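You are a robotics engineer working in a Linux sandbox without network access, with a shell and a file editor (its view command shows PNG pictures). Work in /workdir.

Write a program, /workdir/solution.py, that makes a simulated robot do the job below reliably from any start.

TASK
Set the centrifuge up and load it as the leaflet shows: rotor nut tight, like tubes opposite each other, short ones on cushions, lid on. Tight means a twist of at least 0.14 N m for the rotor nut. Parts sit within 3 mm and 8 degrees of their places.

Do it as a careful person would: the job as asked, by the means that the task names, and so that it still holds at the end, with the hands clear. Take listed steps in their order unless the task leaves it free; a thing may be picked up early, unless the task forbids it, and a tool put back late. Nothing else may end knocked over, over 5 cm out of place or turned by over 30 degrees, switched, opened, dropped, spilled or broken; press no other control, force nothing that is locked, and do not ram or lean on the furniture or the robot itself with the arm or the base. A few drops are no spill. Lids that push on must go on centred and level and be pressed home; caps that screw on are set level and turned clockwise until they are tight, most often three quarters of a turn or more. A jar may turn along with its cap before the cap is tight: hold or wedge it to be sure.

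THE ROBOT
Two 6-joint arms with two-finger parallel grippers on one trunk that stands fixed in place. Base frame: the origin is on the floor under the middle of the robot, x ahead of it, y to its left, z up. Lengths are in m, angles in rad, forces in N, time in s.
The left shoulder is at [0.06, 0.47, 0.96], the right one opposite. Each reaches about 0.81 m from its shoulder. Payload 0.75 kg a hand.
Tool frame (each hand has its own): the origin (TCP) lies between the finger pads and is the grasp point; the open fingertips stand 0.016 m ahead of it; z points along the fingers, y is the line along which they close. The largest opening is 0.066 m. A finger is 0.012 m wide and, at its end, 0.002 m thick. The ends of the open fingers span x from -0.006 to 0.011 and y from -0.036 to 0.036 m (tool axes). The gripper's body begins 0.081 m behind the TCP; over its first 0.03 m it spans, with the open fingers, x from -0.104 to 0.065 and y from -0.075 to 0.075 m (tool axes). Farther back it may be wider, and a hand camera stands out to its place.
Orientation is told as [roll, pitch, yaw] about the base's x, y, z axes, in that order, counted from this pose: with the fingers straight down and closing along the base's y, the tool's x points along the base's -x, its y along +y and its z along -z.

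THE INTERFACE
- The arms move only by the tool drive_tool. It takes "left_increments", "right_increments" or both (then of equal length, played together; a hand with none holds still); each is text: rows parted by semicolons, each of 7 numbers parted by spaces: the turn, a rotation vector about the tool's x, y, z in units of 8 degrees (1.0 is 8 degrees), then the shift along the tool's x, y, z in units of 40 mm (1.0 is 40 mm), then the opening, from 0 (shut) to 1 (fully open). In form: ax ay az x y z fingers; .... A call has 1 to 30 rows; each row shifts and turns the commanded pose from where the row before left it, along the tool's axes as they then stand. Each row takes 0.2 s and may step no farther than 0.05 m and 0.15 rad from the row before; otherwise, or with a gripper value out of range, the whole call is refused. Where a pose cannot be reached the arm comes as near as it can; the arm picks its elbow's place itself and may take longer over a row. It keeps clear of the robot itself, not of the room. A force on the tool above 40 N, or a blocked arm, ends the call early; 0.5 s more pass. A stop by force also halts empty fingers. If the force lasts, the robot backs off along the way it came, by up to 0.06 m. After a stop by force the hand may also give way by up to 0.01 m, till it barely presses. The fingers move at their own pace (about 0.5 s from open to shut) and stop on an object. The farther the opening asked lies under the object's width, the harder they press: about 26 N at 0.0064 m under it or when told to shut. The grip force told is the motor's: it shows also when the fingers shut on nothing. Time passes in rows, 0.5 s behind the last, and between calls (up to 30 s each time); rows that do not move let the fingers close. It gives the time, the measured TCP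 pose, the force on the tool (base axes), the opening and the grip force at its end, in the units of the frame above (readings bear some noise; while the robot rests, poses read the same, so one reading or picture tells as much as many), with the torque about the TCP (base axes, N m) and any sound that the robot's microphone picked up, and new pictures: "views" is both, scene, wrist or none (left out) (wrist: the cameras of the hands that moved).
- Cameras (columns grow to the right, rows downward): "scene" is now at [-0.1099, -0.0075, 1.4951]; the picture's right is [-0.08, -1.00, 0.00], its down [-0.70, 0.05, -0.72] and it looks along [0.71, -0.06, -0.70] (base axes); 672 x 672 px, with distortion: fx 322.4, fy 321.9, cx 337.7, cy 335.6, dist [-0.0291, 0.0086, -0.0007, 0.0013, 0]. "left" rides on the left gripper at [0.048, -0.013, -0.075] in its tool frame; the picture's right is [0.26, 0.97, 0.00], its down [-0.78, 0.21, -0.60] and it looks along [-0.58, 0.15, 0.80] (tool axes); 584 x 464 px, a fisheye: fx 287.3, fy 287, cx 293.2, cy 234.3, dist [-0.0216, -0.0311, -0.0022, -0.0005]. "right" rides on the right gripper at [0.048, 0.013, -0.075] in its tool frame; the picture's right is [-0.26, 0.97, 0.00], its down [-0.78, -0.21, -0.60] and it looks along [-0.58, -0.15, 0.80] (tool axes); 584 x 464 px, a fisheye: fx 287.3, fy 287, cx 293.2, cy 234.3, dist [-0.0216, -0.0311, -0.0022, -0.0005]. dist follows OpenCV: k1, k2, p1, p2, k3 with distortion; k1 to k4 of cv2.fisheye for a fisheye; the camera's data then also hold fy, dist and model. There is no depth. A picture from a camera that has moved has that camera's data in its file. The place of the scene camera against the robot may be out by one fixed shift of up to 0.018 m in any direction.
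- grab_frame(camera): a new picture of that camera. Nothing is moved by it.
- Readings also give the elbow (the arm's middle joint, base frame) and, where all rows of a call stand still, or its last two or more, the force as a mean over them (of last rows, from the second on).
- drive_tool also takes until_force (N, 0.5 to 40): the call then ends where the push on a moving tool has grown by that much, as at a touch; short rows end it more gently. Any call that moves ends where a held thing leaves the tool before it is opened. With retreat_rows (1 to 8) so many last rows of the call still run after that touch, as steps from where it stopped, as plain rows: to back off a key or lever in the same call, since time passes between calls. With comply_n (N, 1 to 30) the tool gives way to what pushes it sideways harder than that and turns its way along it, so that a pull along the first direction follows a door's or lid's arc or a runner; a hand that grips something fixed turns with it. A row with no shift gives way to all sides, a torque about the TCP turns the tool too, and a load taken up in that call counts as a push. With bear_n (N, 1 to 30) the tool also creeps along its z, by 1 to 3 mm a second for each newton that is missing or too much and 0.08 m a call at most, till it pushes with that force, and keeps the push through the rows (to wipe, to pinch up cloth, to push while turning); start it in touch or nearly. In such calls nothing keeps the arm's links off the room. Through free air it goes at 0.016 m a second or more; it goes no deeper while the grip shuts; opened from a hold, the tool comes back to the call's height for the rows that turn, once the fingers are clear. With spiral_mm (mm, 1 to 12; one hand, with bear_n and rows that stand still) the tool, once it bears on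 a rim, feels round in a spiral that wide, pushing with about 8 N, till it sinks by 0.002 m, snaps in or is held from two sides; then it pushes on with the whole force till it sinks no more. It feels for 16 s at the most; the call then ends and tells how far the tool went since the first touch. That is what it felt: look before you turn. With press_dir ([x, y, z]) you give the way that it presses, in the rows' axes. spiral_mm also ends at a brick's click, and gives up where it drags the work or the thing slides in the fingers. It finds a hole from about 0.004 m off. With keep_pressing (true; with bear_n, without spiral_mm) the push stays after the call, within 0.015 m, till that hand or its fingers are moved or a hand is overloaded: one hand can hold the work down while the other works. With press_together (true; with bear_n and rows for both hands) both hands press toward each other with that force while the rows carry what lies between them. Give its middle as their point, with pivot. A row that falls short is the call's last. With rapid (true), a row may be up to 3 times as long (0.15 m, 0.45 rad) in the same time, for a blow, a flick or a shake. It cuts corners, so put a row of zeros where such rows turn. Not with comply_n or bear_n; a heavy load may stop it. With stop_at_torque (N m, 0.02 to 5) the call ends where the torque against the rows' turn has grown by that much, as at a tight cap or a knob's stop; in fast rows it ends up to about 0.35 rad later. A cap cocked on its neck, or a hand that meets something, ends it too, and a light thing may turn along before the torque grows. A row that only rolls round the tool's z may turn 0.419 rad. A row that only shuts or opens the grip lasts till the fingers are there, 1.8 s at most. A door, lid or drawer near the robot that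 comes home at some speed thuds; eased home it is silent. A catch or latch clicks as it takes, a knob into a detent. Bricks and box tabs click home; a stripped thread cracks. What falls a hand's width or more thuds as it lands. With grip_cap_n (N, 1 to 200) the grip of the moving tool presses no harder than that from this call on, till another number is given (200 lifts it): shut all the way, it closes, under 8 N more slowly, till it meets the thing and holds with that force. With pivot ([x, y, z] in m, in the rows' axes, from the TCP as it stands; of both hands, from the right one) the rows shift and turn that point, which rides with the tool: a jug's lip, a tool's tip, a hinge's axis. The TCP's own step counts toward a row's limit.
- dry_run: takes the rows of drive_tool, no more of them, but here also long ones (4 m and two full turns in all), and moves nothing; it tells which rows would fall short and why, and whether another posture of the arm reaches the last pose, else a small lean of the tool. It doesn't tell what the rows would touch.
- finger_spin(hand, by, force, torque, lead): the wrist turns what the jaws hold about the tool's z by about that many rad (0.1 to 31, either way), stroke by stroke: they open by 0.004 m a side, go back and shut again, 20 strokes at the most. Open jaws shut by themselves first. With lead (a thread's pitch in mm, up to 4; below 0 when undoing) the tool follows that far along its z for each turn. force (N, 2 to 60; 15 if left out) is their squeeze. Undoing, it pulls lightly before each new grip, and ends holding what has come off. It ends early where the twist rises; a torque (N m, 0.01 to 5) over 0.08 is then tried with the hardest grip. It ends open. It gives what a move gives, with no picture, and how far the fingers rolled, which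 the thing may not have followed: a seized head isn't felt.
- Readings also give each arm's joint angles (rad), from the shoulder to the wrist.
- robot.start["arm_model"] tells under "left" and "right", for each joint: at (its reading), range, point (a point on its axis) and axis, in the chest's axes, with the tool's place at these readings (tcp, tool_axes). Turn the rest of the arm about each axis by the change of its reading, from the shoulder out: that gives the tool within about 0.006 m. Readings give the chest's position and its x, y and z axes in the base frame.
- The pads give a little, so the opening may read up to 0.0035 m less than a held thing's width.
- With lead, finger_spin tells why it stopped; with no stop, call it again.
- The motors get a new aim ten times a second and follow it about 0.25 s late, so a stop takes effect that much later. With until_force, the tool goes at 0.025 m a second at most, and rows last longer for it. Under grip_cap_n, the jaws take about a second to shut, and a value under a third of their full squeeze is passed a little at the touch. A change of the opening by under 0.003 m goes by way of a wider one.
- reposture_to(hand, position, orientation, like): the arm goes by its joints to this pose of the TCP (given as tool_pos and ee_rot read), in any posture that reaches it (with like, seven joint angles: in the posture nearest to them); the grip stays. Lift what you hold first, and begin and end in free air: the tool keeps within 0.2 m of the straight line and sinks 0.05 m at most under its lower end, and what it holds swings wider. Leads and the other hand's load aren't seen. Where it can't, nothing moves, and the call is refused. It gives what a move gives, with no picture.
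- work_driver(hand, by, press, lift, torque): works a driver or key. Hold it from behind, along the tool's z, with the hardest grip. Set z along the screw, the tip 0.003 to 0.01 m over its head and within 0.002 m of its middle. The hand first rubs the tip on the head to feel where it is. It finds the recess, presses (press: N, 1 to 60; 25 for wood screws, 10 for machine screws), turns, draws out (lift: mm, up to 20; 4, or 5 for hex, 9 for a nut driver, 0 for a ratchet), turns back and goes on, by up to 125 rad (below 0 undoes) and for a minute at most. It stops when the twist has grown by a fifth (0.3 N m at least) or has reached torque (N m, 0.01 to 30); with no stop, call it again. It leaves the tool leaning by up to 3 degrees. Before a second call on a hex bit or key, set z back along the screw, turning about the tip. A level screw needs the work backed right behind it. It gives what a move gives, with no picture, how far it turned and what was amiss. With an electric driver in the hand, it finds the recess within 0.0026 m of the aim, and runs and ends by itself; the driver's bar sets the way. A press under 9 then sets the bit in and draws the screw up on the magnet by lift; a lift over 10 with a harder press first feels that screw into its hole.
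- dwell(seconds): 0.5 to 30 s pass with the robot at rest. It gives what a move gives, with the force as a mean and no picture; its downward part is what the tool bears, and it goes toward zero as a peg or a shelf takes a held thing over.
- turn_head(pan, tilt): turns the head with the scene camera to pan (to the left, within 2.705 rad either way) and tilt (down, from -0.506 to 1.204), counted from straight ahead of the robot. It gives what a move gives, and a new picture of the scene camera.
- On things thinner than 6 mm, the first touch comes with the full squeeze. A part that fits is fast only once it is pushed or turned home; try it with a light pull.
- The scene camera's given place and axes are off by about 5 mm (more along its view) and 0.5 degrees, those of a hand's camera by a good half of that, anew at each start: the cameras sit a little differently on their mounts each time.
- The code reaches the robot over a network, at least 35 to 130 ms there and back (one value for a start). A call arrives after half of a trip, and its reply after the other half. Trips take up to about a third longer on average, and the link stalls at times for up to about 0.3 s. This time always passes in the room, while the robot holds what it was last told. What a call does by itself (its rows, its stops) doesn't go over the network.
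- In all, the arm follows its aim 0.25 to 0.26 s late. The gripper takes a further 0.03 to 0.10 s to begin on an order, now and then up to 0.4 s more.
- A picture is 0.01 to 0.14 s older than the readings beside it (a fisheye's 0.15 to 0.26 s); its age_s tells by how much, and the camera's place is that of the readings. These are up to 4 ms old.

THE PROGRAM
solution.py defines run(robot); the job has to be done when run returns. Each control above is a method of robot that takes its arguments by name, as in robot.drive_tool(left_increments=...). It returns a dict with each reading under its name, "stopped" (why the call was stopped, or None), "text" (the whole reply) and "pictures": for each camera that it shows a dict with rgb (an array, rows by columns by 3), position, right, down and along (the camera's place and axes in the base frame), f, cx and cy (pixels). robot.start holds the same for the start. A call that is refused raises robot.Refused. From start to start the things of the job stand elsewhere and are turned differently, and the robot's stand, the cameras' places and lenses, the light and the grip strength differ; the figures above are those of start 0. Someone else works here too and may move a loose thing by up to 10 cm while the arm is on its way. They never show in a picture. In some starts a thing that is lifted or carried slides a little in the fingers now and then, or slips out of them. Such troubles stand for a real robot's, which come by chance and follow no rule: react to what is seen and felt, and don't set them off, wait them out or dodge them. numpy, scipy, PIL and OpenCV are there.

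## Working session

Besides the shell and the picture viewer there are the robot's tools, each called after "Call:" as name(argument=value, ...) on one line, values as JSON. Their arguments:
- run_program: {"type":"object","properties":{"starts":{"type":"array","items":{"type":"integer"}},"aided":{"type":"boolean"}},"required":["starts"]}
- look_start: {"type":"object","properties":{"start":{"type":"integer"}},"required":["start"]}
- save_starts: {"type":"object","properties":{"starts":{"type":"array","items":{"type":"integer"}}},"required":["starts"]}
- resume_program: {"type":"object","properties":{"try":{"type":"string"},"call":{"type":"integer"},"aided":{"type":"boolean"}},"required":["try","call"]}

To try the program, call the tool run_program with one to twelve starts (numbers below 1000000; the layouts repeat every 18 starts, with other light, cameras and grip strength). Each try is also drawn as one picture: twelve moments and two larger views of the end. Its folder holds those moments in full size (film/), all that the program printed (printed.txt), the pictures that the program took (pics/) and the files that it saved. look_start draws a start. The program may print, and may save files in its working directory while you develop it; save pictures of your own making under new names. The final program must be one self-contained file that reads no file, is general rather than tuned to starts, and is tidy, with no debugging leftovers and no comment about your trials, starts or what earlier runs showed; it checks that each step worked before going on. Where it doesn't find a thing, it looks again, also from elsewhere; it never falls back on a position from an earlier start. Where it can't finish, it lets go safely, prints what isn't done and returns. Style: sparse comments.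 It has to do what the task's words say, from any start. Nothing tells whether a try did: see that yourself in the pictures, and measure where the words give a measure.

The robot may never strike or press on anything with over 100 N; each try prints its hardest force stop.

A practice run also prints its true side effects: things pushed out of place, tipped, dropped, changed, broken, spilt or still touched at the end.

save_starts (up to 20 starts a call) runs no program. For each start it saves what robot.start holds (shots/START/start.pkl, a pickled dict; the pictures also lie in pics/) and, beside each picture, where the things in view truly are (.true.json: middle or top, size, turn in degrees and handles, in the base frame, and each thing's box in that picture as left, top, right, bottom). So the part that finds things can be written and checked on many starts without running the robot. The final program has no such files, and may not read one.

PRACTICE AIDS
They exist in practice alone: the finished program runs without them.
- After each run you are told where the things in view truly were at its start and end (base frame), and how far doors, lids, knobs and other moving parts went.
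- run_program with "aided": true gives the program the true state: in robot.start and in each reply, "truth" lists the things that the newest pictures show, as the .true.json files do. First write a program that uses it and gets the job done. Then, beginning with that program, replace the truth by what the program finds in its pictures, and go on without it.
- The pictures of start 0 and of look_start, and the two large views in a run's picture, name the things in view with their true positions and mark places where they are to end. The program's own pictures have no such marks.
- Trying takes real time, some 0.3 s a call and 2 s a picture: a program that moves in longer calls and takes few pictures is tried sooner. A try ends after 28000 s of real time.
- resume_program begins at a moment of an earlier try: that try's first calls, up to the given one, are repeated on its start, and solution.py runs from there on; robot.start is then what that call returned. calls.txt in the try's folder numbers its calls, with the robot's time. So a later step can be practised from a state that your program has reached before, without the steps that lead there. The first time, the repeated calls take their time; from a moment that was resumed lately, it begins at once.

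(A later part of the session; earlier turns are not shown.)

```bash
cd /workdir; cat src/p5_bench.py src/p6_plan.py
```

```text
# ---------------------------------------------------------------- what stands on the table

def likeness(view, kind, T):
    """How well the best blob of a picture fits a part in a pose, and that blob."""
    middle = carry(T, kind.middle)
    blobs = view.blobs(kind.hue)
    if not blobs or view.at(view.blind, view.project(middle)):
        return 0.0, None
    expected = Blob(view.project(carry(T, kind.patch)))
    size = np.linalg.norm(expected.axes)
    leeway = view.f[0] * (0.012 + 0.005 / norm(middle - pos(view.T))) + 0.15 * size
    misfits = [(norm(b.middle - expected.middle) / leeway) ** 2
               + (np.linalg.norm(b.axes - expected.axes) / (0.16 * size + 0.5)) ** 2 for b in blobs]
    return np.exp(-min(misfits)) * min(1, size / 8), blobs[int(np.argmin(misfits))]


class Bench:
    def __init__(self):
        self.machine, self.leaflet, self.trays, self.parts = Part(None, None), None, [], []
        self.missed = []

    def all(self, kind, seated=False):
        return [p for p in self.parts if p.kind is kind and p.seated == seated]

    def floor(self, points):
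        """The height of the surface under points."""
        height = np.zeros(np.shape(points)[:-1])
        for tray in self.trays:
            height[(abs(carry(inv(tray), points)[..., :2]) < TRAY_HALF).all(-1)] = TRAY_FLOOR
        P = carry(inv(self.machine.T), points)[..., :2]
        height[(abs(P - BODY_MIDDLE) < BODY_HALF).all(-1)] = DECK
        height[norm(P) < BOWL] = SHAFT_TOP if self.all(ROTOR, True) else BOWL_FLOOR
        return TABLE + height

    def gap(self, points, without=(), limit=0.03):
        """How far points are from everything but the table top, up to a limit."""
        P = np.reshape(points, (-1, 3))
        gap = np.minimum(box_gap(P[:, 0] - 0.17, P[:, 2] - 0.9), limit)
        if self.leaflet is not None:
            gap = np.minimum(gap, leaflet_gap(carry(inv(self.leaflet), P)))
        low = np.flatnonzero(P[:, 2] < TABLE + 0.165 + limit)
        solids = ([(self.machine.T, 0.24, machine_gap)] + [(tray, 0.2, tray_gap) for tray in self.trays]
                  + [(p.T, np.hypot(p.kind.radius, p.kind.length), p.kind.gap) for p in self.parts if p not in without])
        P = P[low]
        squares = (P ** 2).sum(1)
        for T, reach, solid in solids:
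            near = squares - 2 * P @ pos(T) + pos(T) @ pos(T) < (reach + limit) ** 2
            if near.any():
                gap[low[near]] = np.minimum(gap[low[near]], solid(carry(inv(T), P[near])))
        return gap.reshape(np.shape(points)[:-1])

    def landmark(self, eye):
        """The outline of the centrifuge, with its rotor once that is in."""
        rotor = self.all(ROTOR, True)
        if not rotor:
            return machine_outline(eye)
        T = inv(self.machine.T) @ rotor[0].T
        E = placed(T, rotor_outline(carry(inv(T), eye)))
        return np.vstack([rim_outline(eye), label_outline(eye), E[seen_through(E, eye, RECESS - 2 * MM, DECK)]])

    def in_sight(self, view, part):
        return (not view.at(view.blind, view.project(part.middle()))
                and self.gap(np.linspace(part.middle(), pos(view.T), 60), [part]).min() > 0)

    def unhidden(self, view, part):
        """A picture without the places where other things stand in front of a part."""
        def away(thing):
            return norm(thing.middle() - pos(view.T))

        hulls = [hull for p in self.parts if p is not part and p.kind.radius < 0.05 and away(p) < away(part) for hull in p.hulls()]
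        if machine_gap(carry(inv(self.machine.T), np.linspace(pos(part.T), pos(view.T), 40))).min() < 0 and not self.aboard(part):
            hulls.append(carry(self.machine.T, BODY_CORNERS))
        return view.without(hulls)

    def aboard(self, part):
        return self.floor(part.middle()) > TABLE + TRAY_RIM

    def forget(self, part):
        self.parts.remove(part)
        self.missed.append(part)

    def guesses(self, view, blob, kind):
        """Poses in which a part could rest so as to show as a blob."""
        rests = [(kind.middle[2], [np.eye(4)])]
        if kind.lies:
            rests.append((kind.radius, rz(np.arange(12 if kind.length > 0.03 else 6) * 30 * DEG) @ ry(np.pi / 2)))
        for (height, turns), level in itertools.product(rests, (0, TRAY_FLOOR, BOWL_FLOOR, SHAFT_TOP, DECK)):
            P = view.on_level(blob.middle, TABLE + level + height)
            size = blob.area * (norm(P - pos(view.T)) / view.f[0]) ** 2 / (np.ptp(kind.patch[:, 0]) * np.ptp(kind.patch, axis=0)[1:])
            if (size.max() > 0.4 and size.min() < 2 and abs(self.floor(P) - TABLE - level) < MM and 0.23 < P[0] < 0.85
                    and (level == SHAFT_TOP or self.gap(P) > min(kind.grip_radius, height) / 2)):
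                for R in turns:
                    T = move(P) @ R @ move(-kind.middle)
                    yield move(P - view.on_level(Blob(view.project(carry(T, kind.patch))).middle, P[2])) @ T

    def find(self, views, kind, least):
        """Adds the parts of a kind that the pictures show and that are not yet known."""
        known = [likeness(view, p.kind, p.T) for view in views for p in self.parts if p.kind.hue == kind.hue]
        used, options, found = {blob for score, blob in known if score > 0.1}, [], []
        for view in views:
            for blob in view.blobs(kind.hue):
                guesses = [] if blob in used else [(likeness(view, kind, T)[0], T) for T in self.guesses(view, blob, kind)]
                guesses.sort(key=lambda guess: -guess[0] * (1 + axis(guess[1])[2]))
                options += [(T, [likeness(v, kind, T) for v in views]) for score, T in guesses[:3] if score > 0.25]
        while options:
            scores = [sum(s for s, blob in marks if blob not in used) * (0.75 + 0.25 * axis(T)[2]) for T, marks in options]
            T, marks = options.pop(int(np.argmax(scores)))
            surplus = sum(p.kind is kind for p in self.parts) >= kind.count
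            if max(scores) < least * (1 + 0.1 * len(views) * surplus):
                break
            part = Part(kind, T)
            seen = [(v, blob) for v, (s, blob) in zip(views, marks) if s > 0.1 and blob not in used]
            used |= {blob for _, blob in seen}
            matched = self.refine(sorted((v for v, _ in seen), key=lambda v: norm(pos(v.T) - pos(T)))[:3], part, 6 * MM)
            part.score = max(scores), matched  #D
            misled = sum(p.kind is kind and norm(p.middle() - part.middle()) < 0.012 for p in self.missed)
            if misled < 3 and (self.gap(part.middle()) > 2 * MM or self.floor(part.middle()) == TABLE + SHAFT_TOP):
                self.parts.append(part)
                found.append(part)
        return found

    def refine(self, views, part, reach):
        """Fits a resting part to pictures. Returns the share of its outline that was matched."""
        kind, about, shifts = part.kind, move(part.middle()), steps(reach, max(reach / 6, 1.5 * MM))
        if part.lying():
            part.T = search(views, kind.outline, part.T, grid(0, 0, steps(np.pi, 0.1), shifts[::2], shifts[::2], 0), about)
        turns = steps(0.52, 0.08) if kind is ROTOR else 0
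        T = search(views, kind.outline, part.T, grid(0, 0, turns, shifts, shifts, 0), about)
        sway = 5 if kind is ROTOR or part.lying() else 1.5
        part.T, matched = fit(views, kind.outline, T, spread([sway, sway, 10], [5, 5, 1.5]), move(carry(T, kind.middle)))
        return matched


# ---------------------------------------------------------------- choosing grips, ways and viewpoints

TILTS, TURNS = steps(90 * DEG, 5 * DEG), np.arange(24) * 15 * DEG
AWKWARD = (TILTS[:, None] / DEG / 50) ** 2 + (TILTS[:, None] < -0.1)
EASY, HOPELESS = 5, 45
GAPE, CARRY_HEIGHT = 0.010, TABLE + 0.14


class Seat:
    """A part's place on a host. Heights count up its axis: the rims that it passes on its way in, where it is let go,
    and how far in it must have got by then. Seated, it is out of sight up to sunk."""

    def __init__(self, kind, host, local, rims, release, enough, sunk=0.0, gape=0.008):
        self.kind, self.host, self.local, self.part = kind, host, local, None
        self.rims, self.release, self.enough, self.sunk, self.gape = rims, release, enough, sunk, gape

    def pose(self, height=0.0):
        return self.host.T @ self.local @ move(0, 0, height)

    def offset(self, part):
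        return pos(inv(self.pose()) @ part.T)

    def showing(self, height):
        def outline(eye):
            E = self.kind.outline(eye)
            return E[E[:, 2] + height > self.sunk - MM] if self.sunk else E
        return outline


class Stopover(Seat):
    """A place to stand a part on for a while."""

    def __init__(self, kind, point):
        super().__init__(kind, Part(None, move(point)), np.eye(4), (0.0,), -0.008, 0.007, gape=0.022)


def first(option):
    return option[0]


def raised(T, floor):
    """Tool poses, lifted a little where the fingertips would touch a surface."""
    tips = carry(T, finger_hulls(0.02)[0][:4])[..., 2].min(-1)
    return move(0, 0, np.clip(floor + 2 * MM - tips, 0, 4 * MM)) @ T


def grips(kind):
    """The tool in a part's frame, for all tilts about the line of the pads and all turns round the part."""
    return raised(move(0, 0, kind.grip_height) @ rz(TURNS) @ ry(np.pi - TILTS[:, None]) @ move(-PAD), 0)


def strain(q):
    nearness = np.minimum(q - LOW, HIGH - q)
    cost = 3 * np.exp(-np.maximum(nearness, 0) / 0.08).sum(-1) + 0.1 * abs(q[..., 3]) + 0.05 * abs(q[..., 5])
    return np.where(nearness.min(-1) > 0, cost, np.inf)


def standoff(T):
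    """The pose from which the camera sees a grip's place from clear above everything."""
    back = T @ move(0, 0, -min(0.1 / max(-axis(T)[2], 0.1), 0.17))
    return move(0, 0, max(0.02, CARRY_HEIGHT + 0.02 - back[2, 3])) @ back


class Planner:
    def __init__(self, bench):
        self.bench = bench

    def crowding(self, arm, poses, opening, without):
        """Grows from 0 to 10 as the hand's margin to its surroundings is used up."""
        P = hand_points(arm.side, opening)
        margin = 3 * MM + 0.08 * np.minimum(0.0165 - P[:, 2], 0.12)
        W = carry(poses, P)
        gap = np.minimum(self.bench.gap(W, without, 0.013), W[..., 2] - TABLE + 2 * MM)
        return 10 * np.maximum(1 - gap / margin, 0).max(-1) ** 2

    def cost(self, arm, stages, opening, without=(), extra=0.0):
        cost = np.max([strain(arm.joints(T)) for T in stages], 0) + extra
        for T in stages:
            hopeful = cost < HOPELESS
            if hopeful.any():
                cost[hopeful] += self.crowding(arm, T[hopeful], opening, without)
        return cost

    def grasps(self, part):
        T = part.T @ grips(part.kind)
        return raised(T, self.bench.floor(part.middle())) if part.lying() else T

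    def pick_costs(self, arm, part, without=()):
        T = self.grasps(part)
        extra = (0.3 * strain(arm.joints(move(0, 0, 0.06) @ T)) + np.where(axis(T)[..., 2] < -0.2, 0, np.inf)
                 + 30 * np.maximum(abs(T[..., 2, 1]) - abs(axis(part.T)[2]) * 0.2, 0) ** 2)
        if part.kind is ROTOR:
            extra[:, abs(wrap(TURNS + 90 * DEG, 60 * DEG)) > DEG] = np.inf
        return self.cost(arm, [T], 2 * part.kind.grip_radius + GAPE, [part, *without], extra)

    def hold_costs(self, arm, seat, holds, without):
        stages = [seat.pose(height) @ holds for height in (max(seat.release, 0), seat.rims[0] + 0.02)]
        return self.cost(arm, stages, 2 * seat.kind.grip_radius + seat.gape, without, np.where(axis(stages[0])[..., 2] < -0.2, 0, np.inf))

    def put_costs(self, arm, seat, without):
        """What each grip will cost at a seat, where the part may be turned about its axis."""
        period = 4 if seat.kind is ROTOR else 1
        cost = self.hold_costs(arm, seat, grips(seat.kind), without).reshape(len(TILTS), -1, period).min(1)
        return np.tile(cost, len(TURNS) // period) + AWKWARD

    def grip(self, arm, part, seat):
        """The cost and the tool pose of the best grip that takes a part to a seat."""
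        T = self.grasps(part)
        cost = self.pick_costs(arm, part) + self.put_costs(arm, seat, [part])
        best = np.unravel_index(np.argmin(cost + 0.05 * abs(arm.joints(T) - arm.q).sum(-1)), cost.shape)
        return cost[best], T[best]

    def spin(self, arm, seat):
        """The cost and the turn about its axis with which the held part is best put in its seat."""
        spins = rz(TURNS[::4] if seat.kind is ROTOR else TURNS)
        cost = self.hold_costs(arm, seat, spins @ inv(arm.hold), [arm.held])
        best = np.argmin(cost + 0.05 * abs(arm.joints(seat.pose() @ spins @ inv(arm.hold)) - arm.q).sum(-1))
        return cost[best], spins[best]

    def stopovers(self, part, deck=True):
        """Free places on the table, on the trays and on the corners of the centrifuge."""
        bench, M = self.bench, self.bench.machine.T
        P = pos(grid(0, 0, 0, np.arange(0.29, 0.66, 0.02), steps(0.54, 0.02), 0))
        P = P[(abs(P[:, 1] - M[1, 3]) > np.where(P[:, 0] > M[0, 3], 0.25, 0.17)) & (norm(P - part.middle() * [1, 1, 0]) > 0.13)]
        P[:, 2] = bench.floor(P)
        points = []
        for side in (P[:, 1] > M[1, 3], P[:, 1] < M[1, 3]):
            room = (bench.gap(P + 0.008 * UP, [part], part.kind.radius + 0.06) - 0.03 * norm(P - [0.42, M[1, 3], TABLE])) * side
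            for _ in range(6):
                if room.max() > part.kind.radius:
                    points.append(P[room.argmax()])
                    room[norm(P - points[-1]) < 0.08] = 0
        if deck and part.kind.radius < 0.02:
            corners = carry(M, [[x, y, DECK] for x in (-0.094, 0.094) for y in (-0.094, 0.094)])
            points += list(corners[bench.gap(corners + 0.022 * UP, [part]) > 0.02])
        return [Stopover(part.kind, point) for point in points]

    def relay(self, arms, part, onward=None, deck=True):
        """The cost, arm, part and place of the best move to somewhere from which a part is handier."""
        picks, options = {arm: self.pick_costs(arm, part) for arm in arms}, [(np.inf, None, part, None)]
        for place in self.stopovers(part, deck):
            there = Part(part.kind, place.pose())
            for arm in (a for a in arms if picks[a].min() < min(options, key=first)[0]):
                now = (picks[arm] + self.put_costs(arm, place, [part])).min()
                if now < min(options, key=first)[0]:
                    later = min((self.pick_costs(a, there, [part]) + (onward[a] if onward else AWKWARD)).min() for a in arms)
                    options.append((max(now, later) + 0.2 * min(now, later), arm, part, place))
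        return min(options, key=first)

    def clearing(self, arms, part):
        """The best move of a neighbour that is in the way of taking a part."""
        near = [p for p in self.bench.parts if not p.seated and p is not part and norm(p.middle() - part.middle()) < 0.16]
        tables = {arm: self.pick_costs(arm, part, near) + AWKWARD + 0.02 * np.minimum(self.pick_costs(arm, part), 99) for arm in arms}
        arm = min(arms, key=lambda a: tables[a].min())
        T = self.grasps(part).reshape(-1, 4, 4)[tables[arm].argmin()]
        hand = carry(T, hand_points(arm.side, 2 * part.kind.grip_radius + GAPE))
        gap, blocker = min([(p.kind.gap(carry(inv(p.T), hand)).min(), p) for p in near] + [(0.01, None)], key=first)
        if blocker is None:
            return np.inf, None, part, None
        cost, *rest = self.relay(arms, blocker, deck=False)
        return max(cost, tables[arm].min()), *rest

    def next_move(self, arms, seats):
        """The arm, part and place of the easiest move that brings the filling of some seats nearer."""
        parts = [p for p in self.bench.parts if not p.seated and any(p.kind is seat.kind for seat in seats)]
        picks = {(arm, part): self.pick_costs(arm, part) for arm in arms for part in parts}
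        puts = {(arm, seat): self.put_costs(arm, seat, parts) for arm in arms for seat in seats}
        costs = np.array([[[(picks[arm, part] + puts[arm, seat]).min() if part.kind is seat.kind else np.inf
                            for arm in arms] for seat in seats] for part in parts])
        match = [[part.kind is not seat.kind for seat in seats] for part in parts]
        pairs = zip(*linear_sum_assignment(np.minimum(costs.min(2), 15) + 100 * np.array(match)))
        i, j = min(((i, j) for i, j in pairs if not match[i][j]), key=lambda pair: costs[pair].min())
        options = [(costs[i, j].min(), arms[costs[i, j].argmin()], parts[i], seats[j])]
        if options[0][0] > EASY:
            cost, *rest = self.relay(arms, parts[i], {arm: puts[arm, seats[j]] for arm in arms})
            options.append((cost + 3, *rest))
        if min(options, key=first)[0] > EASY + 3:
            cost, *rest = self.clearing(arms, parts[i])
            options.append((cost + 5, *rest))
        note('options', parts[i].kind.name, pos(parts[i].T).round(3), [(round(o[0], 1), o[1] and o[1].side[0], o[2].kind.name, o[3] and pos(o[3].pose()).round(3).tolist()) for o in options])  #D
        cost, *best = min(options, key=first)
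        if cost > HOPELESS:
            raise Trouble('no hand can get at the %s' % parts[i].kind.name)
        return best

    def room_needed(self, arms):
        """How far the centrifuge must come forward for a hand to get at each part behind it."""
        bench, M = self.bench, self.bench.machine.T
        most = carry(M, BODY_CORNERS)[:, 0].min() - 0.19
        shifts = [shift for shift in (0, 0.02, 0.038, 0.055, 0.07, 0.085, 0.1) if shift < most + 0.005]
        shut_in = [p for p in bench.parts if p.middle()[0] > M[0, 3] + 0.05 and abs(p.middle()[1] - M[1, 3]) < 0.25]
        costs = {part: [] for part in shut_in}
        for shift in shifts:
            bench.machine.T = move(-shift, 0, 0) @ M
            if min(machine_gap(carry(inv(bench.machine.T), [p.middle() for p in bench.parts]))) < 0.02 and shift:
                break
            for part in (p for p in shut_in if min(costs[p], default=np.inf) > EASY - 1):
                costs[part].append(min((self.pick_costs(arm, part, bench.parts) + AWKWARD).min() for arm in arms))
        bench.machine.T = M
        note('room', [(p.kind.name, np.round(c, 1).tolist()) for p, c in costs.items() if len(c) > 1])  #D
        needs = {part: shifts[np.argmin(np.array(c) + 50 * np.array(shifts[:len(c)]))] for part, c in costs.items()}
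        return {part: shift for part, shift in needs.items() if shift and costs[part][0] > EASY + 1}

    def apart(self, arm, q, other, other_q):
        """The gap between two arms for each of the first one's postures, against all of the other's."""
        def cloud(a, joints):
            hand = carry(a.pose(joints), hand_points(a.side, a.opening)[::7])
            return np.concatenate([hand, a.forearm(joints)], 1), np.repeat([0.01, 0.045], [hand.shape[1], 7])

        (P, r), (Q, s) = cloud(arm, np.atleast_2d(q)), cloud(other, np.atleast_2d(other_q))
        return np.array([(cdist(points, Q.reshape(-1, 3)) - r[:, None] - np.tile(s, len(Q))).min() for points in P])

    def headroom(self, arm, q):
        P = hand_points(arm.side, max(arm.opening, arm.grip * STROKE))[::2]
        if arm.held:
            P = np.vstack([P, carry(arm.hold, np.vstack(arm.held.kind.hulls))])
        W = carry(arm.pose(q), P)
        return np.minimum(self.bench.gap(W, [arm.held]), W[..., 2] - TABLE - 0.09).min(-1)

    def way(self, arm, goal):
        """Joint angles from here to a goal, arching as high as needed to clear everything."""
        s = np.linspace(0, 1, int(abs(goal - arm.q).max() / 0.06) + 4)[:, None]
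        options = []
        for rise in (0, 0.08, 0.16, 0.28, 0.45):
            path = arm.q + s * (goal - arm.q) - rise * np.sqrt(4 * s * (1 - s)) * np.eye(6)[1]
            room = self.headroom(arm, path)
            options.append((room[1:-1].min(), path[1:]))
            if options[-1][0] >= min(0.025, room[0] - MM, room[-1] - MM):
                break
        return max(options, key=first)[1]

    def viewpoints(self, arm, target, distance):
        """Postures that show a point from clear above the table, and how steeply each looks down."""
        toward = target - SHOULDER[arm.side]
        turn, tilt, roll = np.array(list(itertools.product(steps(0.6, 0.3), np.arange(-0.45, 1.3, 0.15), steps(2.6, 0.65)))).T
        R = aim(np.arctan2(toward[1], toward[0]) + turn, tilt) @ rz(roll)
        C = R @ arm.mount @ rx(0.12)
        q = arm.joints(move(target - pos(C) - distance * axis(C)) @ R)
        good = (slack(q) > 0.05) & (axis(C)[:, 2] < -0.5)
        P = carry(arm.pose(q[good]), hand_points(arm.side, STROKE)[::5])
        good[good] = ((P[..., 2].min(1) > CARRY_HEIGHT) & (self.bench.gap(P).min(1) > 0.029)
                      & (abs(P[..., 1]).max(1) < max(0.58, abs(target[1]) + 0.08)))
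        return q[good], -axis(C)[good, 2]
```

```bash
cd /workdir; cat src/p7_see.py
```

```text
# ---------------------------------------------------------------- moving about and looking

def neutral(view, machine):
    """The camera's colour cast, from the grey bowl."""
    colour = np.median(view.at(view.rgb, view.project(carry(machine, hoop(0.06, BOWL_FLOOR, 60, ANY)[:, :3]))), 0)
    return colour / colour.mean()


def spot_machine(view, near, reach, swing):
    """The centrifuge's pose by its recess and its label, searched for round a pose."""
    shifts = grid(0, 0, 0, *(steps(r, 5 * MM if r > 0.15 else 4 * MM) for r in reach), 0)
    T = search([view], lambda eye: hoop(RECESS, DECK, 60, DARK), near, shifts)
    return search([view], label_outline, T, grid(0, 0, steps(swing, 0.03), 0, 0, 0))


class Station:
    def __init__(self, robot):
        self.robot, self.bench = robot, Bench()
        self.planner, self.arms = Planner(self.bench), [Arm(robot, side) for side in SHOULDER]
        self.arms[0].twin, self.arms[1].twin = self.arms[::-1]
        self.scene_white, self.scene_fix, self.watcher = 1.0, np.eye(4), None

    def home(self, arm):
        return arm.joints(move(SHOULDER[arm.side] + [0.22, 0, 0.09]) @ aim(0, 0))

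    def nearest(self, point):
        return min(self.arms, key=lambda arm: norm(point - SHOULDER[arm.side]))

    def travel(self, arm, goal, opening=None):
        twin = arm.twin
        for _ in range(3):
            path = self.planner.way(arm, np.clip(goal, LOW, HIGH))
            if self.planner.apart(arm, path[::2], twin, twin.q).min() < 0.04:
                twin.follow(self.planner.way(twin, self.home(twin)))
                self.watcher = None
            if opening is not None:
                arm.grip = opening / STROKE
            if not arm.follow(path, 0.7 if arm.held else 1.1):
                return
            self.lift(arm)
        raise Trouble('the %s arm was stopped on its way' % arm.side)

    def lift(self, arm, first_step=0.01 * UP):
        T = move(first_step) @ arm.pose()
        lowest = carry(T @ arm.hold, np.vstack(arm.held.kind.hulls))[:, 2].min() if arm.held else T[2, 3] - 0.03
        arm.glide(T, move(0, 0, max(0.005, CARRY_HEIGHT - lowest)) @ T)

    def park(self, arm):
        if abs(arm.q - self.home(arm)).max() > 0.1:
            self.travel(arm, self.home(arm))

    def overview(self):
        view = View(self.robot.grab_frame(camera='scene')['pictures']['scene'], self.scene_white)
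        view.T = self.scene_fix @ view.T
        return view.without([hull for arm in self.arms for hull in arm.hulls()])

    def wake(self):
        for arm in self.arms:
            arm.reposture(self.home(arm))
            arm.find_mount()

    def find_machine(self):
        for pan, tilt in ((0, 0.85), (0.3, 0.8), (-0.3, 0.8)):
            picture = self.robot.turn_head(pan=pan, tilt=tilt)['pictures']['scene']
            view = View(picture)
            T = spot_machine(view, move(0.45, 0, TABLE), (0.2, 0.4), np.pi)
            T, matched = fit([view], machine_outline, T, spread([0, 0, 5], [20, 20, 0]), spans=(4, 3, 2, 2))
            if matched > 0.6:
                self.bench.machine.T, self.scene_white = T, neutral(view, T)
                return View(picture, self.scene_white)
        raise Trouble('the centrifuge was not found')

    def find_furniture(self, view):
        bench, y = self.bench, self.bench.machine.T[1, 3]
        shifts = steps(0.08, 8 * MM), steps(0.13, 8 * MM), 0
        bench.leaflet = search([view], leaflet_outline, move(0.77, y, TABLE), grid(0, 0, steps(0.28, 0.04), *shifts))
        turns = np.concatenate([steps(0.2, 0.04), steps(0.2, 0.04) + np.pi])
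        bench.trays = [search([view], tray_outline, move(0.45, y + side, TABLE), grid(0, 0, turns, *shifts))
                       for side in (0.33, -0.33)]

    def calibrate(self):
        """Fits the arms' errors and the centrifuge's place to all sightings of it."""
        machine = self.bench.machine

        def residuals(x):
            M, found = move(x[0], x[1], TABLE) @ rz(x[2]), [(x[:2] - pos(machine.T)[:2]) / 0.02]
            for arm, errors in zip(self.arms, x[3:].reshape(2, -1)):
                found.append(errors / ERROR_SPREAD)
                if arm.sightings:
                    q, camera = map(np.array, zip(*arm.sightings))
                    miss = untwist(inv(M @ camera) @ true_pose(arm.side, q, errors) @ arm.mount)
                    found.append((miss / spread(0.25, 1)).ravel())
            return np.concatenate(found)

        x = np.concatenate([pos(machine.T)[:2], [heading(machine.T)], *(arm.errors for arm in self.arms)])
        x = least_squares(residuals, x, loss='soft_l1', f_scale=2, x_scale=0.01, max_nfev=12).x
        machine.T = move(x[0], x[1], TABLE) @ rz(x[2])
        for arm, errors in zip(self.arms, x[3:].reshape(2, -1)):
            arm.errors = errors

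    def get_bearings(self, arm):
        """Looks at the centrifuge from postures far apart, to learn what the arm's readings miss."""
        views, visited, machine = [], [], self.bench.machine
        for _ in range(10):
            q, steep = self.planner.viewpoints(arm, pos(machine.T) + 0.08 * UP, 0.24 if arm.sightings else 0.31)
            novelty = cdist(q * [3, 3, 2, 1, 1.5, 0.6], np.array(visited) * [3, 3, 2, 1, 1.5, 0.6]).min(1) if visited else -strain(q)
            visited.append(q[np.argmax(novelty - 0.4 * strain(q) - 0.05 * abs(q - arm.q).sum(1) + np.minimum(steep, 0.75) * 4)])
            self.travel(arm, visited[-1])
            view, reach = arm.look(), 0.17 if len(arm.sightings) < 2 else 0.05
            turns = steps(reach, 0.014)
            T = search([view], machine_outline, machine.T, grid(turns, turns, steps(0.7 * reach, 0.03), 0, 0, steps(reach / 8, 0.02)), view.T)
            T, matched = fit([view], machine_outline, T, spread(4, 20), view.T, (12, 8, 6, 4, 3, 2, 2), machine.T)
            note('bearing', arm.side, round(matched, 2), len(view.outline(machine_outline, T)), six(inv(view.T) @ T @ inv(machine.T) @ view.T))  #D
            if matched > 0.85 and len(view.outline(machine_outline, T)) > 120:
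                if not arm.sightings:
                    arm.white = neutral(view, T)
                else:
                    views.append((view, inv(T) @ view.T))
                arm.sightings.append((arm.q, inv(T) @ view.T))
                self.calibrate()
            if len(arm.sightings) >= 6:
                return views
        raise Trouble('the %s hand camera could not make out the centrifuge' % arm.side)

    def look_at(self, arm, target, distance, shun=()):
        q, steep = self.planner.viewpoints(arm, target, distance)
        if not len(q):
            return []
        cost = 4 * (1 - steep) + 0.3 * strain(q) + 0.1 * abs(q - arm.q).sum(1)
        for view in shun:
            cost += 2 * np.exp(-(norm(pos(arm.pose(q) @ arm.mount) - pos(view.T)) / 0.1) ** 2)
        arm.fix = np.eye(4)
        self.travel(arm, q[cost.argmin()], None if arm.held else STROKE)
        return [arm.look()]

    def sweep(self, arm, shun=()):
        y, places = self.bench.machine.T[1, 3], ((0.64, 0.08), (0.65, 0.28), (0.62, 0.48), (0.38, 0.48), (0.38, 0.27))
        return [view for x, side in places
                for view in self.look_at(arm, np.array([x, y - MIRROR[arm.side] * side, TABLE]), 0.32, shun)]

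    def survey(self):
        self.wake()
        scene = self.find_machine()
        self.find_furniture(scene)
        told, views, sightings = self.bench.machine.T, [], []
        for arm in self.arms:
            sightings += self.get_bearings(arm)
            self.park(self.arms[0])
        self.scene_fix = self.bench.machine.T @ inv(told)
        scene.T, self.bench.leaflet = self.scene_fix @ scene.T, self.scene_fix @ self.bench.leaflet
        for view, camera in sightings:
            view.T = self.bench.machine.T @ camera
        for arm in self.arms[::-1]:
            views += self.sweep(arm)
            self.park(arm)
        for i, tray in enumerate(self.scene_fix @ np.array(self.bench.trays)):
            near = [view for view in views if norm(pos(view.T) - pos(tray)) < 0.42]
            self.bench.trays[i] = fit(near, tray_outline, tray, spread([0, 0, 3], [10, 10, 0]), spans=(10, 7, 5, 3))[0]
        for kind in KINDS:
            self.bench.find([scene, *views, *(view for view, _ in sightings)], kind, 0.6)
        note('machine', six(self.bench.machine.T), [(e.errors[18:] / MM).round(1) for e in self.arms])  #D
        for p in self.bench.parts: note('part', p.kind.name, np.round(p.score, 2), six(p.T))  #D

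    def hunt(self, kind):
        """Looks for missing parts, first round where one was last, then all over the table."""
        bench, views = self.bench, []

        def searches():
            for last in [p.middle() for p in bench.missed if p.kind is kind][-1:] * 3:
                yield self.look_at(self.nearest(last), np.array([*last[:2], bench.floor(last)]), 0.3, views)
            for arm in self.arms * 2:
                yield self.sweep(arm, views) + self.look_at(arm, pos(bench.machine.T) + BOWL_FLOOR * UP, 0.3, views)
                self.park(arm)
                yield [self.overview()]

        search_on = searches()
        while sum(p.kind is kind for p in bench.parts) < kind.count:
            new = next(search_on, None)
            if new is None:
                raise Trouble('the %s was not found' % kind.name)
            views += new
            for p in bench.find(views, kind, 0.5):  #D
                note('hunted', kind.name, len(views), six(p.T), p.score)  #D

    def notice(self, view, wanted):
        """Brings the other loose parts up to date with a picture."""
        bench = self.bench
        for part in [p for p in bench.parts if not p.seated and p is not wanted]:
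            if norm(part.middle() - pos(view.T)) > 0.3 or not bench.in_sight(view, part):
                continue
            patch = view.project(carry(part.T, part.kind.patch))
            if likeness(view, part.kind, part.T)[0] > 0.2 and part.kind.radius < 0.05:
                bench.refine([view], part, 3 * MM)
            elif not view.at(view.blind, patch).any():
                if view.at(view.mask(part.kind.hue), 0.7 * patch + 0.3 * patch.mean(0)).mean() < 0.1:
                    note('gone', part.kind.name, six(part.T))  #D
                    bench.forget(part)
        for kind in KINDS:
            if sum(p.kind is kind for p in bench.parts) < kind.count:
                for p in bench.find([view], kind, 0.5):  #D
                    note('new', kind.name, six(p.T), p.score)  #D

    def uncluttered(self, view):
        things = [p for p in self.bench.parts if p.kind not in (ROTOR, LID) and self.bench.aboard(p) or p.kind is ROTOR and not p.seated]
        return view.without([hull for p in things for hull in p.hulls()] + view.arm.twin.hulls())

    def anchor(self, view):
        """Corrects a hand's pose by where its camera sees the centrifuge."""
        arm, M, clear = view.arm, self.bench.machine.T, self.uncluttered(view)
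        T, matched = fit([clear], self.bench.landmark, M, spread(0.7, 3), view.T, (9, 6, 4, 3, 2, 2))
        if matched < 0.7:
            turns = steps(0.045, 0.015)
            T = search([clear], self.bench.landmark, M, grid(turns, turns, turns[1::2], 0, 0, steps(0.008, 0.008)), view.T)
            T, matched = fit([clear], self.bench.landmark, T, spread(1, 4), view.T, prior=M)
        note('  anchor', arm.side, round(matched, 2), len(clear.outline(self.bench.landmark, T)), six(inv(view.T) @ T @ inv(M) @ view.T))  #D
        show('anchor', clear, self.bench.landmark, T)  #D
        if matched < 0.55 or len(clear.outline(self.bench.landmark, T)) < 40:
            return False
        arm.correct(M @ inv(T))
        view.T = M @ inv(T) @ view.T
        return True

    def relocate(self, arm, near):
        """Finds the centrifuge anew once it has moved, and takes along what is in it."""
        bench, views = self.bench, []
        for reach in (0.03, 0.11, 0.11):
            views += self.look_at(arm, pos(near) + 0.08 * UP, 0.26 + reach / 2, views)
            for view in views[-1:]:
                view = view.without(arm.twin.hulls() + (arm.twin.held.hulls() if arm.twin.held else []))
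                T = spot_machine(view, near, (reach, reach), 0.6)
                T, matched = fit([view], bench.landmark, T, spread([1, 1, 5], [10, 10, 3]), spans=(9, 6, 4, 3, 2, 2))
                note('relocate', round(matched, 2), six(inv(bench.machine.T) @ T))  #D
                if matched > 0.6:
                    shift = move(*pos(T)[:2], TABLE) @ rz(heading(T)) @ inv(bench.machine.T)
                    for part in [p for p in bench.parts if bench.aboard(p) and p is not arm.twin.held] + [bench.machine]:
                        part.T = shift @ part.T
                    return
        raise Trouble('the centrifuge was lost from sight')

    def watch(self, arm, busy):
        """Brings an idle arm to where its camera sees into the bowl, clear of the other's postures."""
        target = pos(self.bench.machine.T) + DECK * UP
        q, steep = map(np.concatenate, zip(*(self.planner.viewpoints(arm, target, d) for d in (0.27, 0.32, 0.38))))
        eye = pos(arm.pose(q) @ arm.mount)
        cost = (6 * abs(steep - 0.7) + 0.3 * strain(q) + 0.15 * abs(q - arm.q).sum(1) + 15 * norm(eye - target)
                + 8 * norm(pos(arm.pose(q)) - SHOULDER[arm.side]))
        busy = np.vstack([busy, self.planner.way(arm.twin, busy[0])[::3]])
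        for goal in q[np.argsort(cost)[:120]]:
            if self.planner.apart(arm, goal, arm.twin, busy)[0] > 0.06:
                if abs(goal - arm.q).max() > 0.15 or self.watcher is not arm:
                    arm.fix = np.eye(4)
                    self.travel(arm, goal, STROKE)
                self.watcher = arm
                return
        note('no watcher')  #D
        self.watcher = None
        self.park(arm)

    def sight(self, arm, own=None):
        """Pictures of the bowl from a working hand and from the watching one, each set right by the centrifuge."""
        views = [own or arm.look()] + ([arm.twin.look()] if self.watcher is arm.twin else [])
        return [view if view.arm is arm else view.without(arm.hulls()) for view in views if self.anchor(view)]
```

```bash
cd /workdir; cat src/p8_job.py
```

```text
# ---------------------------------------------------------------- picking and placing

def gripped(kind, hold):
    """A part's pose in the hand once the pads have squared it between them."""
    point, direction = carry(hold, [0, 0, kind.grip_height]) * [1, 0, 1], unit(axis(hold) * [1, 0, 1])
    T = twist([*np.cross(axis(hold), direction), 0, 0, 0]) @ hold
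    return move(point - carry(T, [0, 0, kind.grip_height])) @ T


class Handler(Station):
    def approach(self, arm, part, seat):
        """Brings the open hand over a part, and looks at it from there."""
        bench, kind = self.bench, part.kind
        arm.fix, self.watcher = np.eye(4), None if self.watcher is arm else self.watcher
        T = self.planner.grip(arm, part, seat)[1]
        for _ in range(3):
            self.travel(arm, arm.joints(standoff(T)), 2 * kind.grip_radius + GAPE)
            view, before = arm.look(), part.T
            self.notice(view, part)
            view = bench.unhidden(view, part)
            matched = bench.refine([view], part, 8 * MM)
            show('far', view, kind.outline, part.T)  #D
            note('far', kind.name, arm.side, '%.2f' % matched, '%.2f' % likeness(view, kind, part.T)[0], len(view.outline(kind.outline, part.T)), six(part.T), ((pos(part.T) - pos(before)) / MM).round(1))  #D
            if matched < 0.35:
                part.T = before
                bench.forget(part)
                raise Trouble('the %s is not where it was' % kind.name)
            cost, T = self.planner.grip(arm, part, seat)
            note('  grip', round(cost, 1), six(inv(T) @ part.T), arm.joints(T).round(2))  #D
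            if cost > HOPELESS:
                break
            if norm(untwist(inv(T) @ arm.pose())[:3]) < 0.6:
                return view, T
        raise Trouble('no grip was found on the %s' % kind.name)

    def pick(self, arm, part, seat):
        bench, kind = self.bench, part.kind
        far, T = self.approach(arm, part, seat)
        arm.glide(move(0, 0, 0.065) @ T, move(0, 0, 0.028) @ T)
        near, before = bench.unhidden(arm.look(), part), part.T
        bench.refine([far, near], part, 0)
        part.T, matched = fit([near], kind.outline, part.T, spread(0.5, [3, 3, 0.5]), move(part.middle()), (3, 2, 2))
        show('near', near, kind.outline, part.T)  #D
        note('  near %.2f' % matched, len(near.outline(kind.outline, part.T)), ((pos(part.T) - pos(before)) / MM).round(1), six(part.T))  #D
        if matched < 0.3:
            bench.forget(part)
            raise Trouble('the %s is not where it was' % kind.name)
        T = move(carry(part.T, [0, 0, kind.grip_height]) - carry(before, [0, 0, kind.grip_height])) @ T
        arm.settle(T, spread(1.5, [0.7, 1, 1]))
        arm.jaws(0)
        note('  shut %.1f' % (arm.opening / MM), six(inv(arm.pose() @ move(PAD)) @ T @ move(PAD)))  #D
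        if not -6.5 * MM < arm.opening - 2 * kind.grip_radius < 4 * MM:
            bench.forget(part)
            raise Trouble('the fingers missed the %s' % kind.name)
        arm.held, arm.hold, arm.source = part, gripped(kind, inv(arm.pose()) @ part.T), pos(part.T)
        self.lift(arm, 0.03 * UP if part.lying() else (0.06 if bench.aboard(part) else 0.03) * axis(part.T))

    def find_held(self, arm, views, seat):
        """The pose of the held part in pictures, also where it has slid in the fingers."""
        part = arm.held
        shape, about, sigma = seat.showing(seat.offset(part)[2]), arm.pose() @ move(PAD), spread([1.5, 4, 1.5], [2, 1, 2])
        T = search(views, shape, part.T, grid(0, 0, steps(0.3, 0.03), 0, 0, 0)) if part.kind is ROTOR else part.T
        T, matched = fit(views, shape, T, sigma, about, (8, 6, 4, 3, 2, 2))
        if matched < 0.75:
            slid = search(views, shape, T, grid(0, steps(0.35, 0.05), 0, steps(0.008, 0.002), 0, steps(0.01, 0.002)), about)
            slid, better = fit(views, shape, slid, sigma, about)
            note('  slid %.2f %.2f' % (matched, better), six(inv(about) @ slid @ inv(T) @ about))  #D
            if better > matched + 0.08:
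                T, matched = slid, better
        for v in views: show('held', v, shape, T)  #D
        note('  held %.2f' % matched, [len(v.outline(shape, T)) for v in views], six(inv(about) @ T @ inv(part.T) @ about), 'to seat', six(inv(seat.pose()) @ T))  #D
        return T

    def measure(self, arm, seat):
        """Finds the held part against its seat."""
        part, own = arm.held, arm.look()
        views = [own] if isinstance(seat, Stopover) else self.sight(arm, own)
        if not views:
            return False
        if seat.host.kind is SLEEVE:
            clear, host = [view.without(part.hulls()) for view in views], seat.host
            T, matched = fit(clear, collar_outline, host.T, spread(0, [0.7, 0.7, 0.3]), spans=(3, 2, 2))
            note('  host %.2f' % matched, six(inv(host.T) @ T))  #D
            host.T = T if matched > 0.6 else host.T
        arm.correct(np.eye(4))
        part.T = self.find_held(arm, views if own in views else [own], seat)
        arm.hold = inv(arm.pose()) @ part.T
        if own not in views:
            shape = seat.showing(seat.offset(part)[2])
            T, matched = fit(views, shape, part.T, spread(0.5, [3, 3, 2]), move(part.middle()), (8, 6, 4, 3, 2, 2))
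            for v in views: show('held', v, shape, T)  #D
            note('  watched %.2f' % matched, [len(v.outline(shape, T)) for v in views], six(inv(part.T) @ T), 'to seat', six(inv(seat.pose()) @ T))  #D
            arm.correct(T @ inv(part.T))
        return True

    def lower(self, arm, seat, spin):
        """Feeds the held part down its seat's axis till it is in or meets something."""
        owed, waits, free = 0.0, 0, arm.bias
        for _ in range(60):
            x, y, height = seat.offset(arm.held)
            note('   lower', six(inv(seat.pose() @ spin) @ arm.held.T), arm.force, round(owed / MM))  #D
            free = arm.bias if owed < MM else free
            if height < seat.release + MM or owed > 7 * MM:
                break
            above = [height - rim for rim in seat.rims if height > rim]
            step = min(7 * MM, height - seat.release + MM, *(d - 2 * MM if d > 3.5 * MM else 5 * MM for d in above))
            if above and min(above) < 3.5 * MM and np.hypot(x, y) > (0.5 + 0.1 * waits) * MM:
                step, waits = 0, waits + 1
            give = 0 if above else 0.5
            if arm.nudge(seat.pose() @ move(give * x, give * y, height - step) @ spin @ inv(arm.hold)):
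                break
            owed = max(0, owed + 0.7 * step - height + seat.offset(arm.held)[2])
        arm.bias = free

    def poise(self, arm, seat):
        """Holds the part over its seat, measured. Returns its turn about the seat's axis."""
        for _ in range(3):
            cost, spin = self.planner.spin(arm, seat)
            if cost > HOPELESS:
                break
            ready, home = (seat.pose(height) @ spin @ inv(arm.hold) for height in (seat.rims[0] + 0.02, seat.release))
            above = move(0, 0, max(0.01, CARRY_HEIGHT - carry(ready @ arm.hold, np.vstack(seat.kind.hulls))[:, 2].min())) @ ready
            note('place', seat.kind.name, round(cost, 1), arm.joints(ready).round(2))  #D
            if not isinstance(seat, Stopover):
                self.watch(arm.twin, arm.joints(np.array([above, ready, home])))
            self.travel(arm, arm.joints(above))
            arm.glide(ready)
            if not self.measure(arm, seat):
                self.lift(arm)
                self.relocate(arm.twin, self.bench.machine.T)
            elif axis(arm.held.T) @ axis(seat.pose()) > np.cos(8 * DEG):
                return spin
            else:
                self.lift(arm)
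        raise Trouble('the %s could not be held over its place' % seat.kind.name)

    def insert(self, arm, seat):
        spin, part = self.poise(arm, seat), arm.held
        for attempt in range(6):
            arm.glide(seat.pose(seat.rims[0] + 0.008) @ spin @ inv(arm.hold))
            self.lower(arm, seat, spin)
            if attempt % 2 and seat.offset(part)[2] > seat.enough:
                arm.slacken()
                arm.bear(-axis(seat.pose()), 6, spiral_mm=3)
                self.lower(arm, seat, spin)
            self.measure(arm, seat)
            x, y, height = seat.offset(part)
            if height < seat.enough and (np.hypot(x, y) < 4.5 * MM or isinstance(seat, Stopover)):
                return spin
            note('blocked', attempt)  #D
            arm.glide(move(max(seat.rims[0] + 0.012 - height, 0.008) * axis(seat.pose())) @ arm.pose())
            self.measure(arm, seat)
        self.lift(arm)
        raise Trouble('the %s would not go in' % seat.kind.name)

    def place(self, arm, seat):
        part = arm.held
        spin = self.insert(arm, seat)
        arm.slacken()
        part.T, arm.held = seat.pose() @ spin, None
        arm.jaws(2 * seat.kind.grip_radius + seat.gape)
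        self.lift(arm, 0.02 * axis(seat.pose()))
        if not isinstance(seat, Stopover):
            self.inspect(arm, seat, part)
            part.seated, seat.part = True, part

    def inspect(self, arm, seat, part):
        """Makes sure that a part has stayed in its seat."""
        views, shape, kind = self.sight(arm), seat.showing(0), seat.kind
        if kind is CUSHION or not views:
            return
        T = search(views, shape, part.T, grid(0, 0, 0, 0, 0, np.arange(-0.004, seat.enough + 0.01, 0.002)))
        T, matched = fit(views, shape, T, spread(1, 1), move(part.middle()))
        x, y, z = carry(inv(part.T) @ T, [0, 0, kind.length]) - [0, 0, kind.length]
        for v in views: show('after', v, shape, T)  #D
        note('  after %.2f' % matched, [len(v.outline(shape, T)) for v in views], six(inv(seat.pose()) @ T), np.array([x, y, z]) / MM)  #D
        if matched < 0.3:
            self.bench.forget(part)
            raise Trouble('the %s is not in its place' % kind.name)
        part.T = move(carry(T, [0, 0, kind.length]) - carry(part.T, [0, 0, kind.length])) @ part.T
        if np.hypot(x, y) > 4.5 * MM or z > min(seat.enough, 4 * MM):
            part.T = T
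            raise Trouble('the %s does not sit right' % kind.name)

    def recover(self):
        """Gets the hands up and empty after something has gone wrong."""
        for arm in self.arms:
            if arm.held and arm.opening < arm.held.kind.grip_radius:
                self.bench.forget(arm.held)
                arm.held = None
            if not arm.held and arm.pose()[2, 3] < CARRY_HEIGHT:
                arm.jaws(arm.opening + GAPE)
                self.lift(arm)
        for arm in (a for a in self.arms if a.held):
            self.lift(arm)
            places = self.planner.stopovers(arm.held, False) or [Stopover(arm.held.kind, arm.source)]
            self.place(arm, min(places, key=lambda place: self.planner.spin(arm, place)[0]))

    def bring(self, arm, part, seat):
        self.pick(arm, part, seat)
        self.place(arm, seat)
        snapshot(self)  #D

    def persist(self, step, done, tries):
        """Repeats a step till a goal is reached, setting things right after each mishap."""
        mishap = None
        for _ in range(tries):
            try:
                if mishap:
                    self.recover()
                mishap = None
                if done():
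                    return
                step()
            except (Trouble, self.robot.Refused) as trouble:
                print(trouble)
                note('TROUBLE', trouble)  #D
                mishap = trouble
        if mishap or not done():
            raise mishap or Trouble('too many tries')

    def fill(self, seats):
        def step():
            empty = [seat for seat in seats if not seat.part]
            for kind in (k for k in KINDS if any(seat.kind is k for seat in empty)):
                self.hunt(kind)
            self.bring(*self.planner.next_move(self.arms, empty))

        self.persist(step, lambda: all(seat.part for seat in seats), 3 * len(seats) + 7)
        return [seat.part for seat in seats]
```

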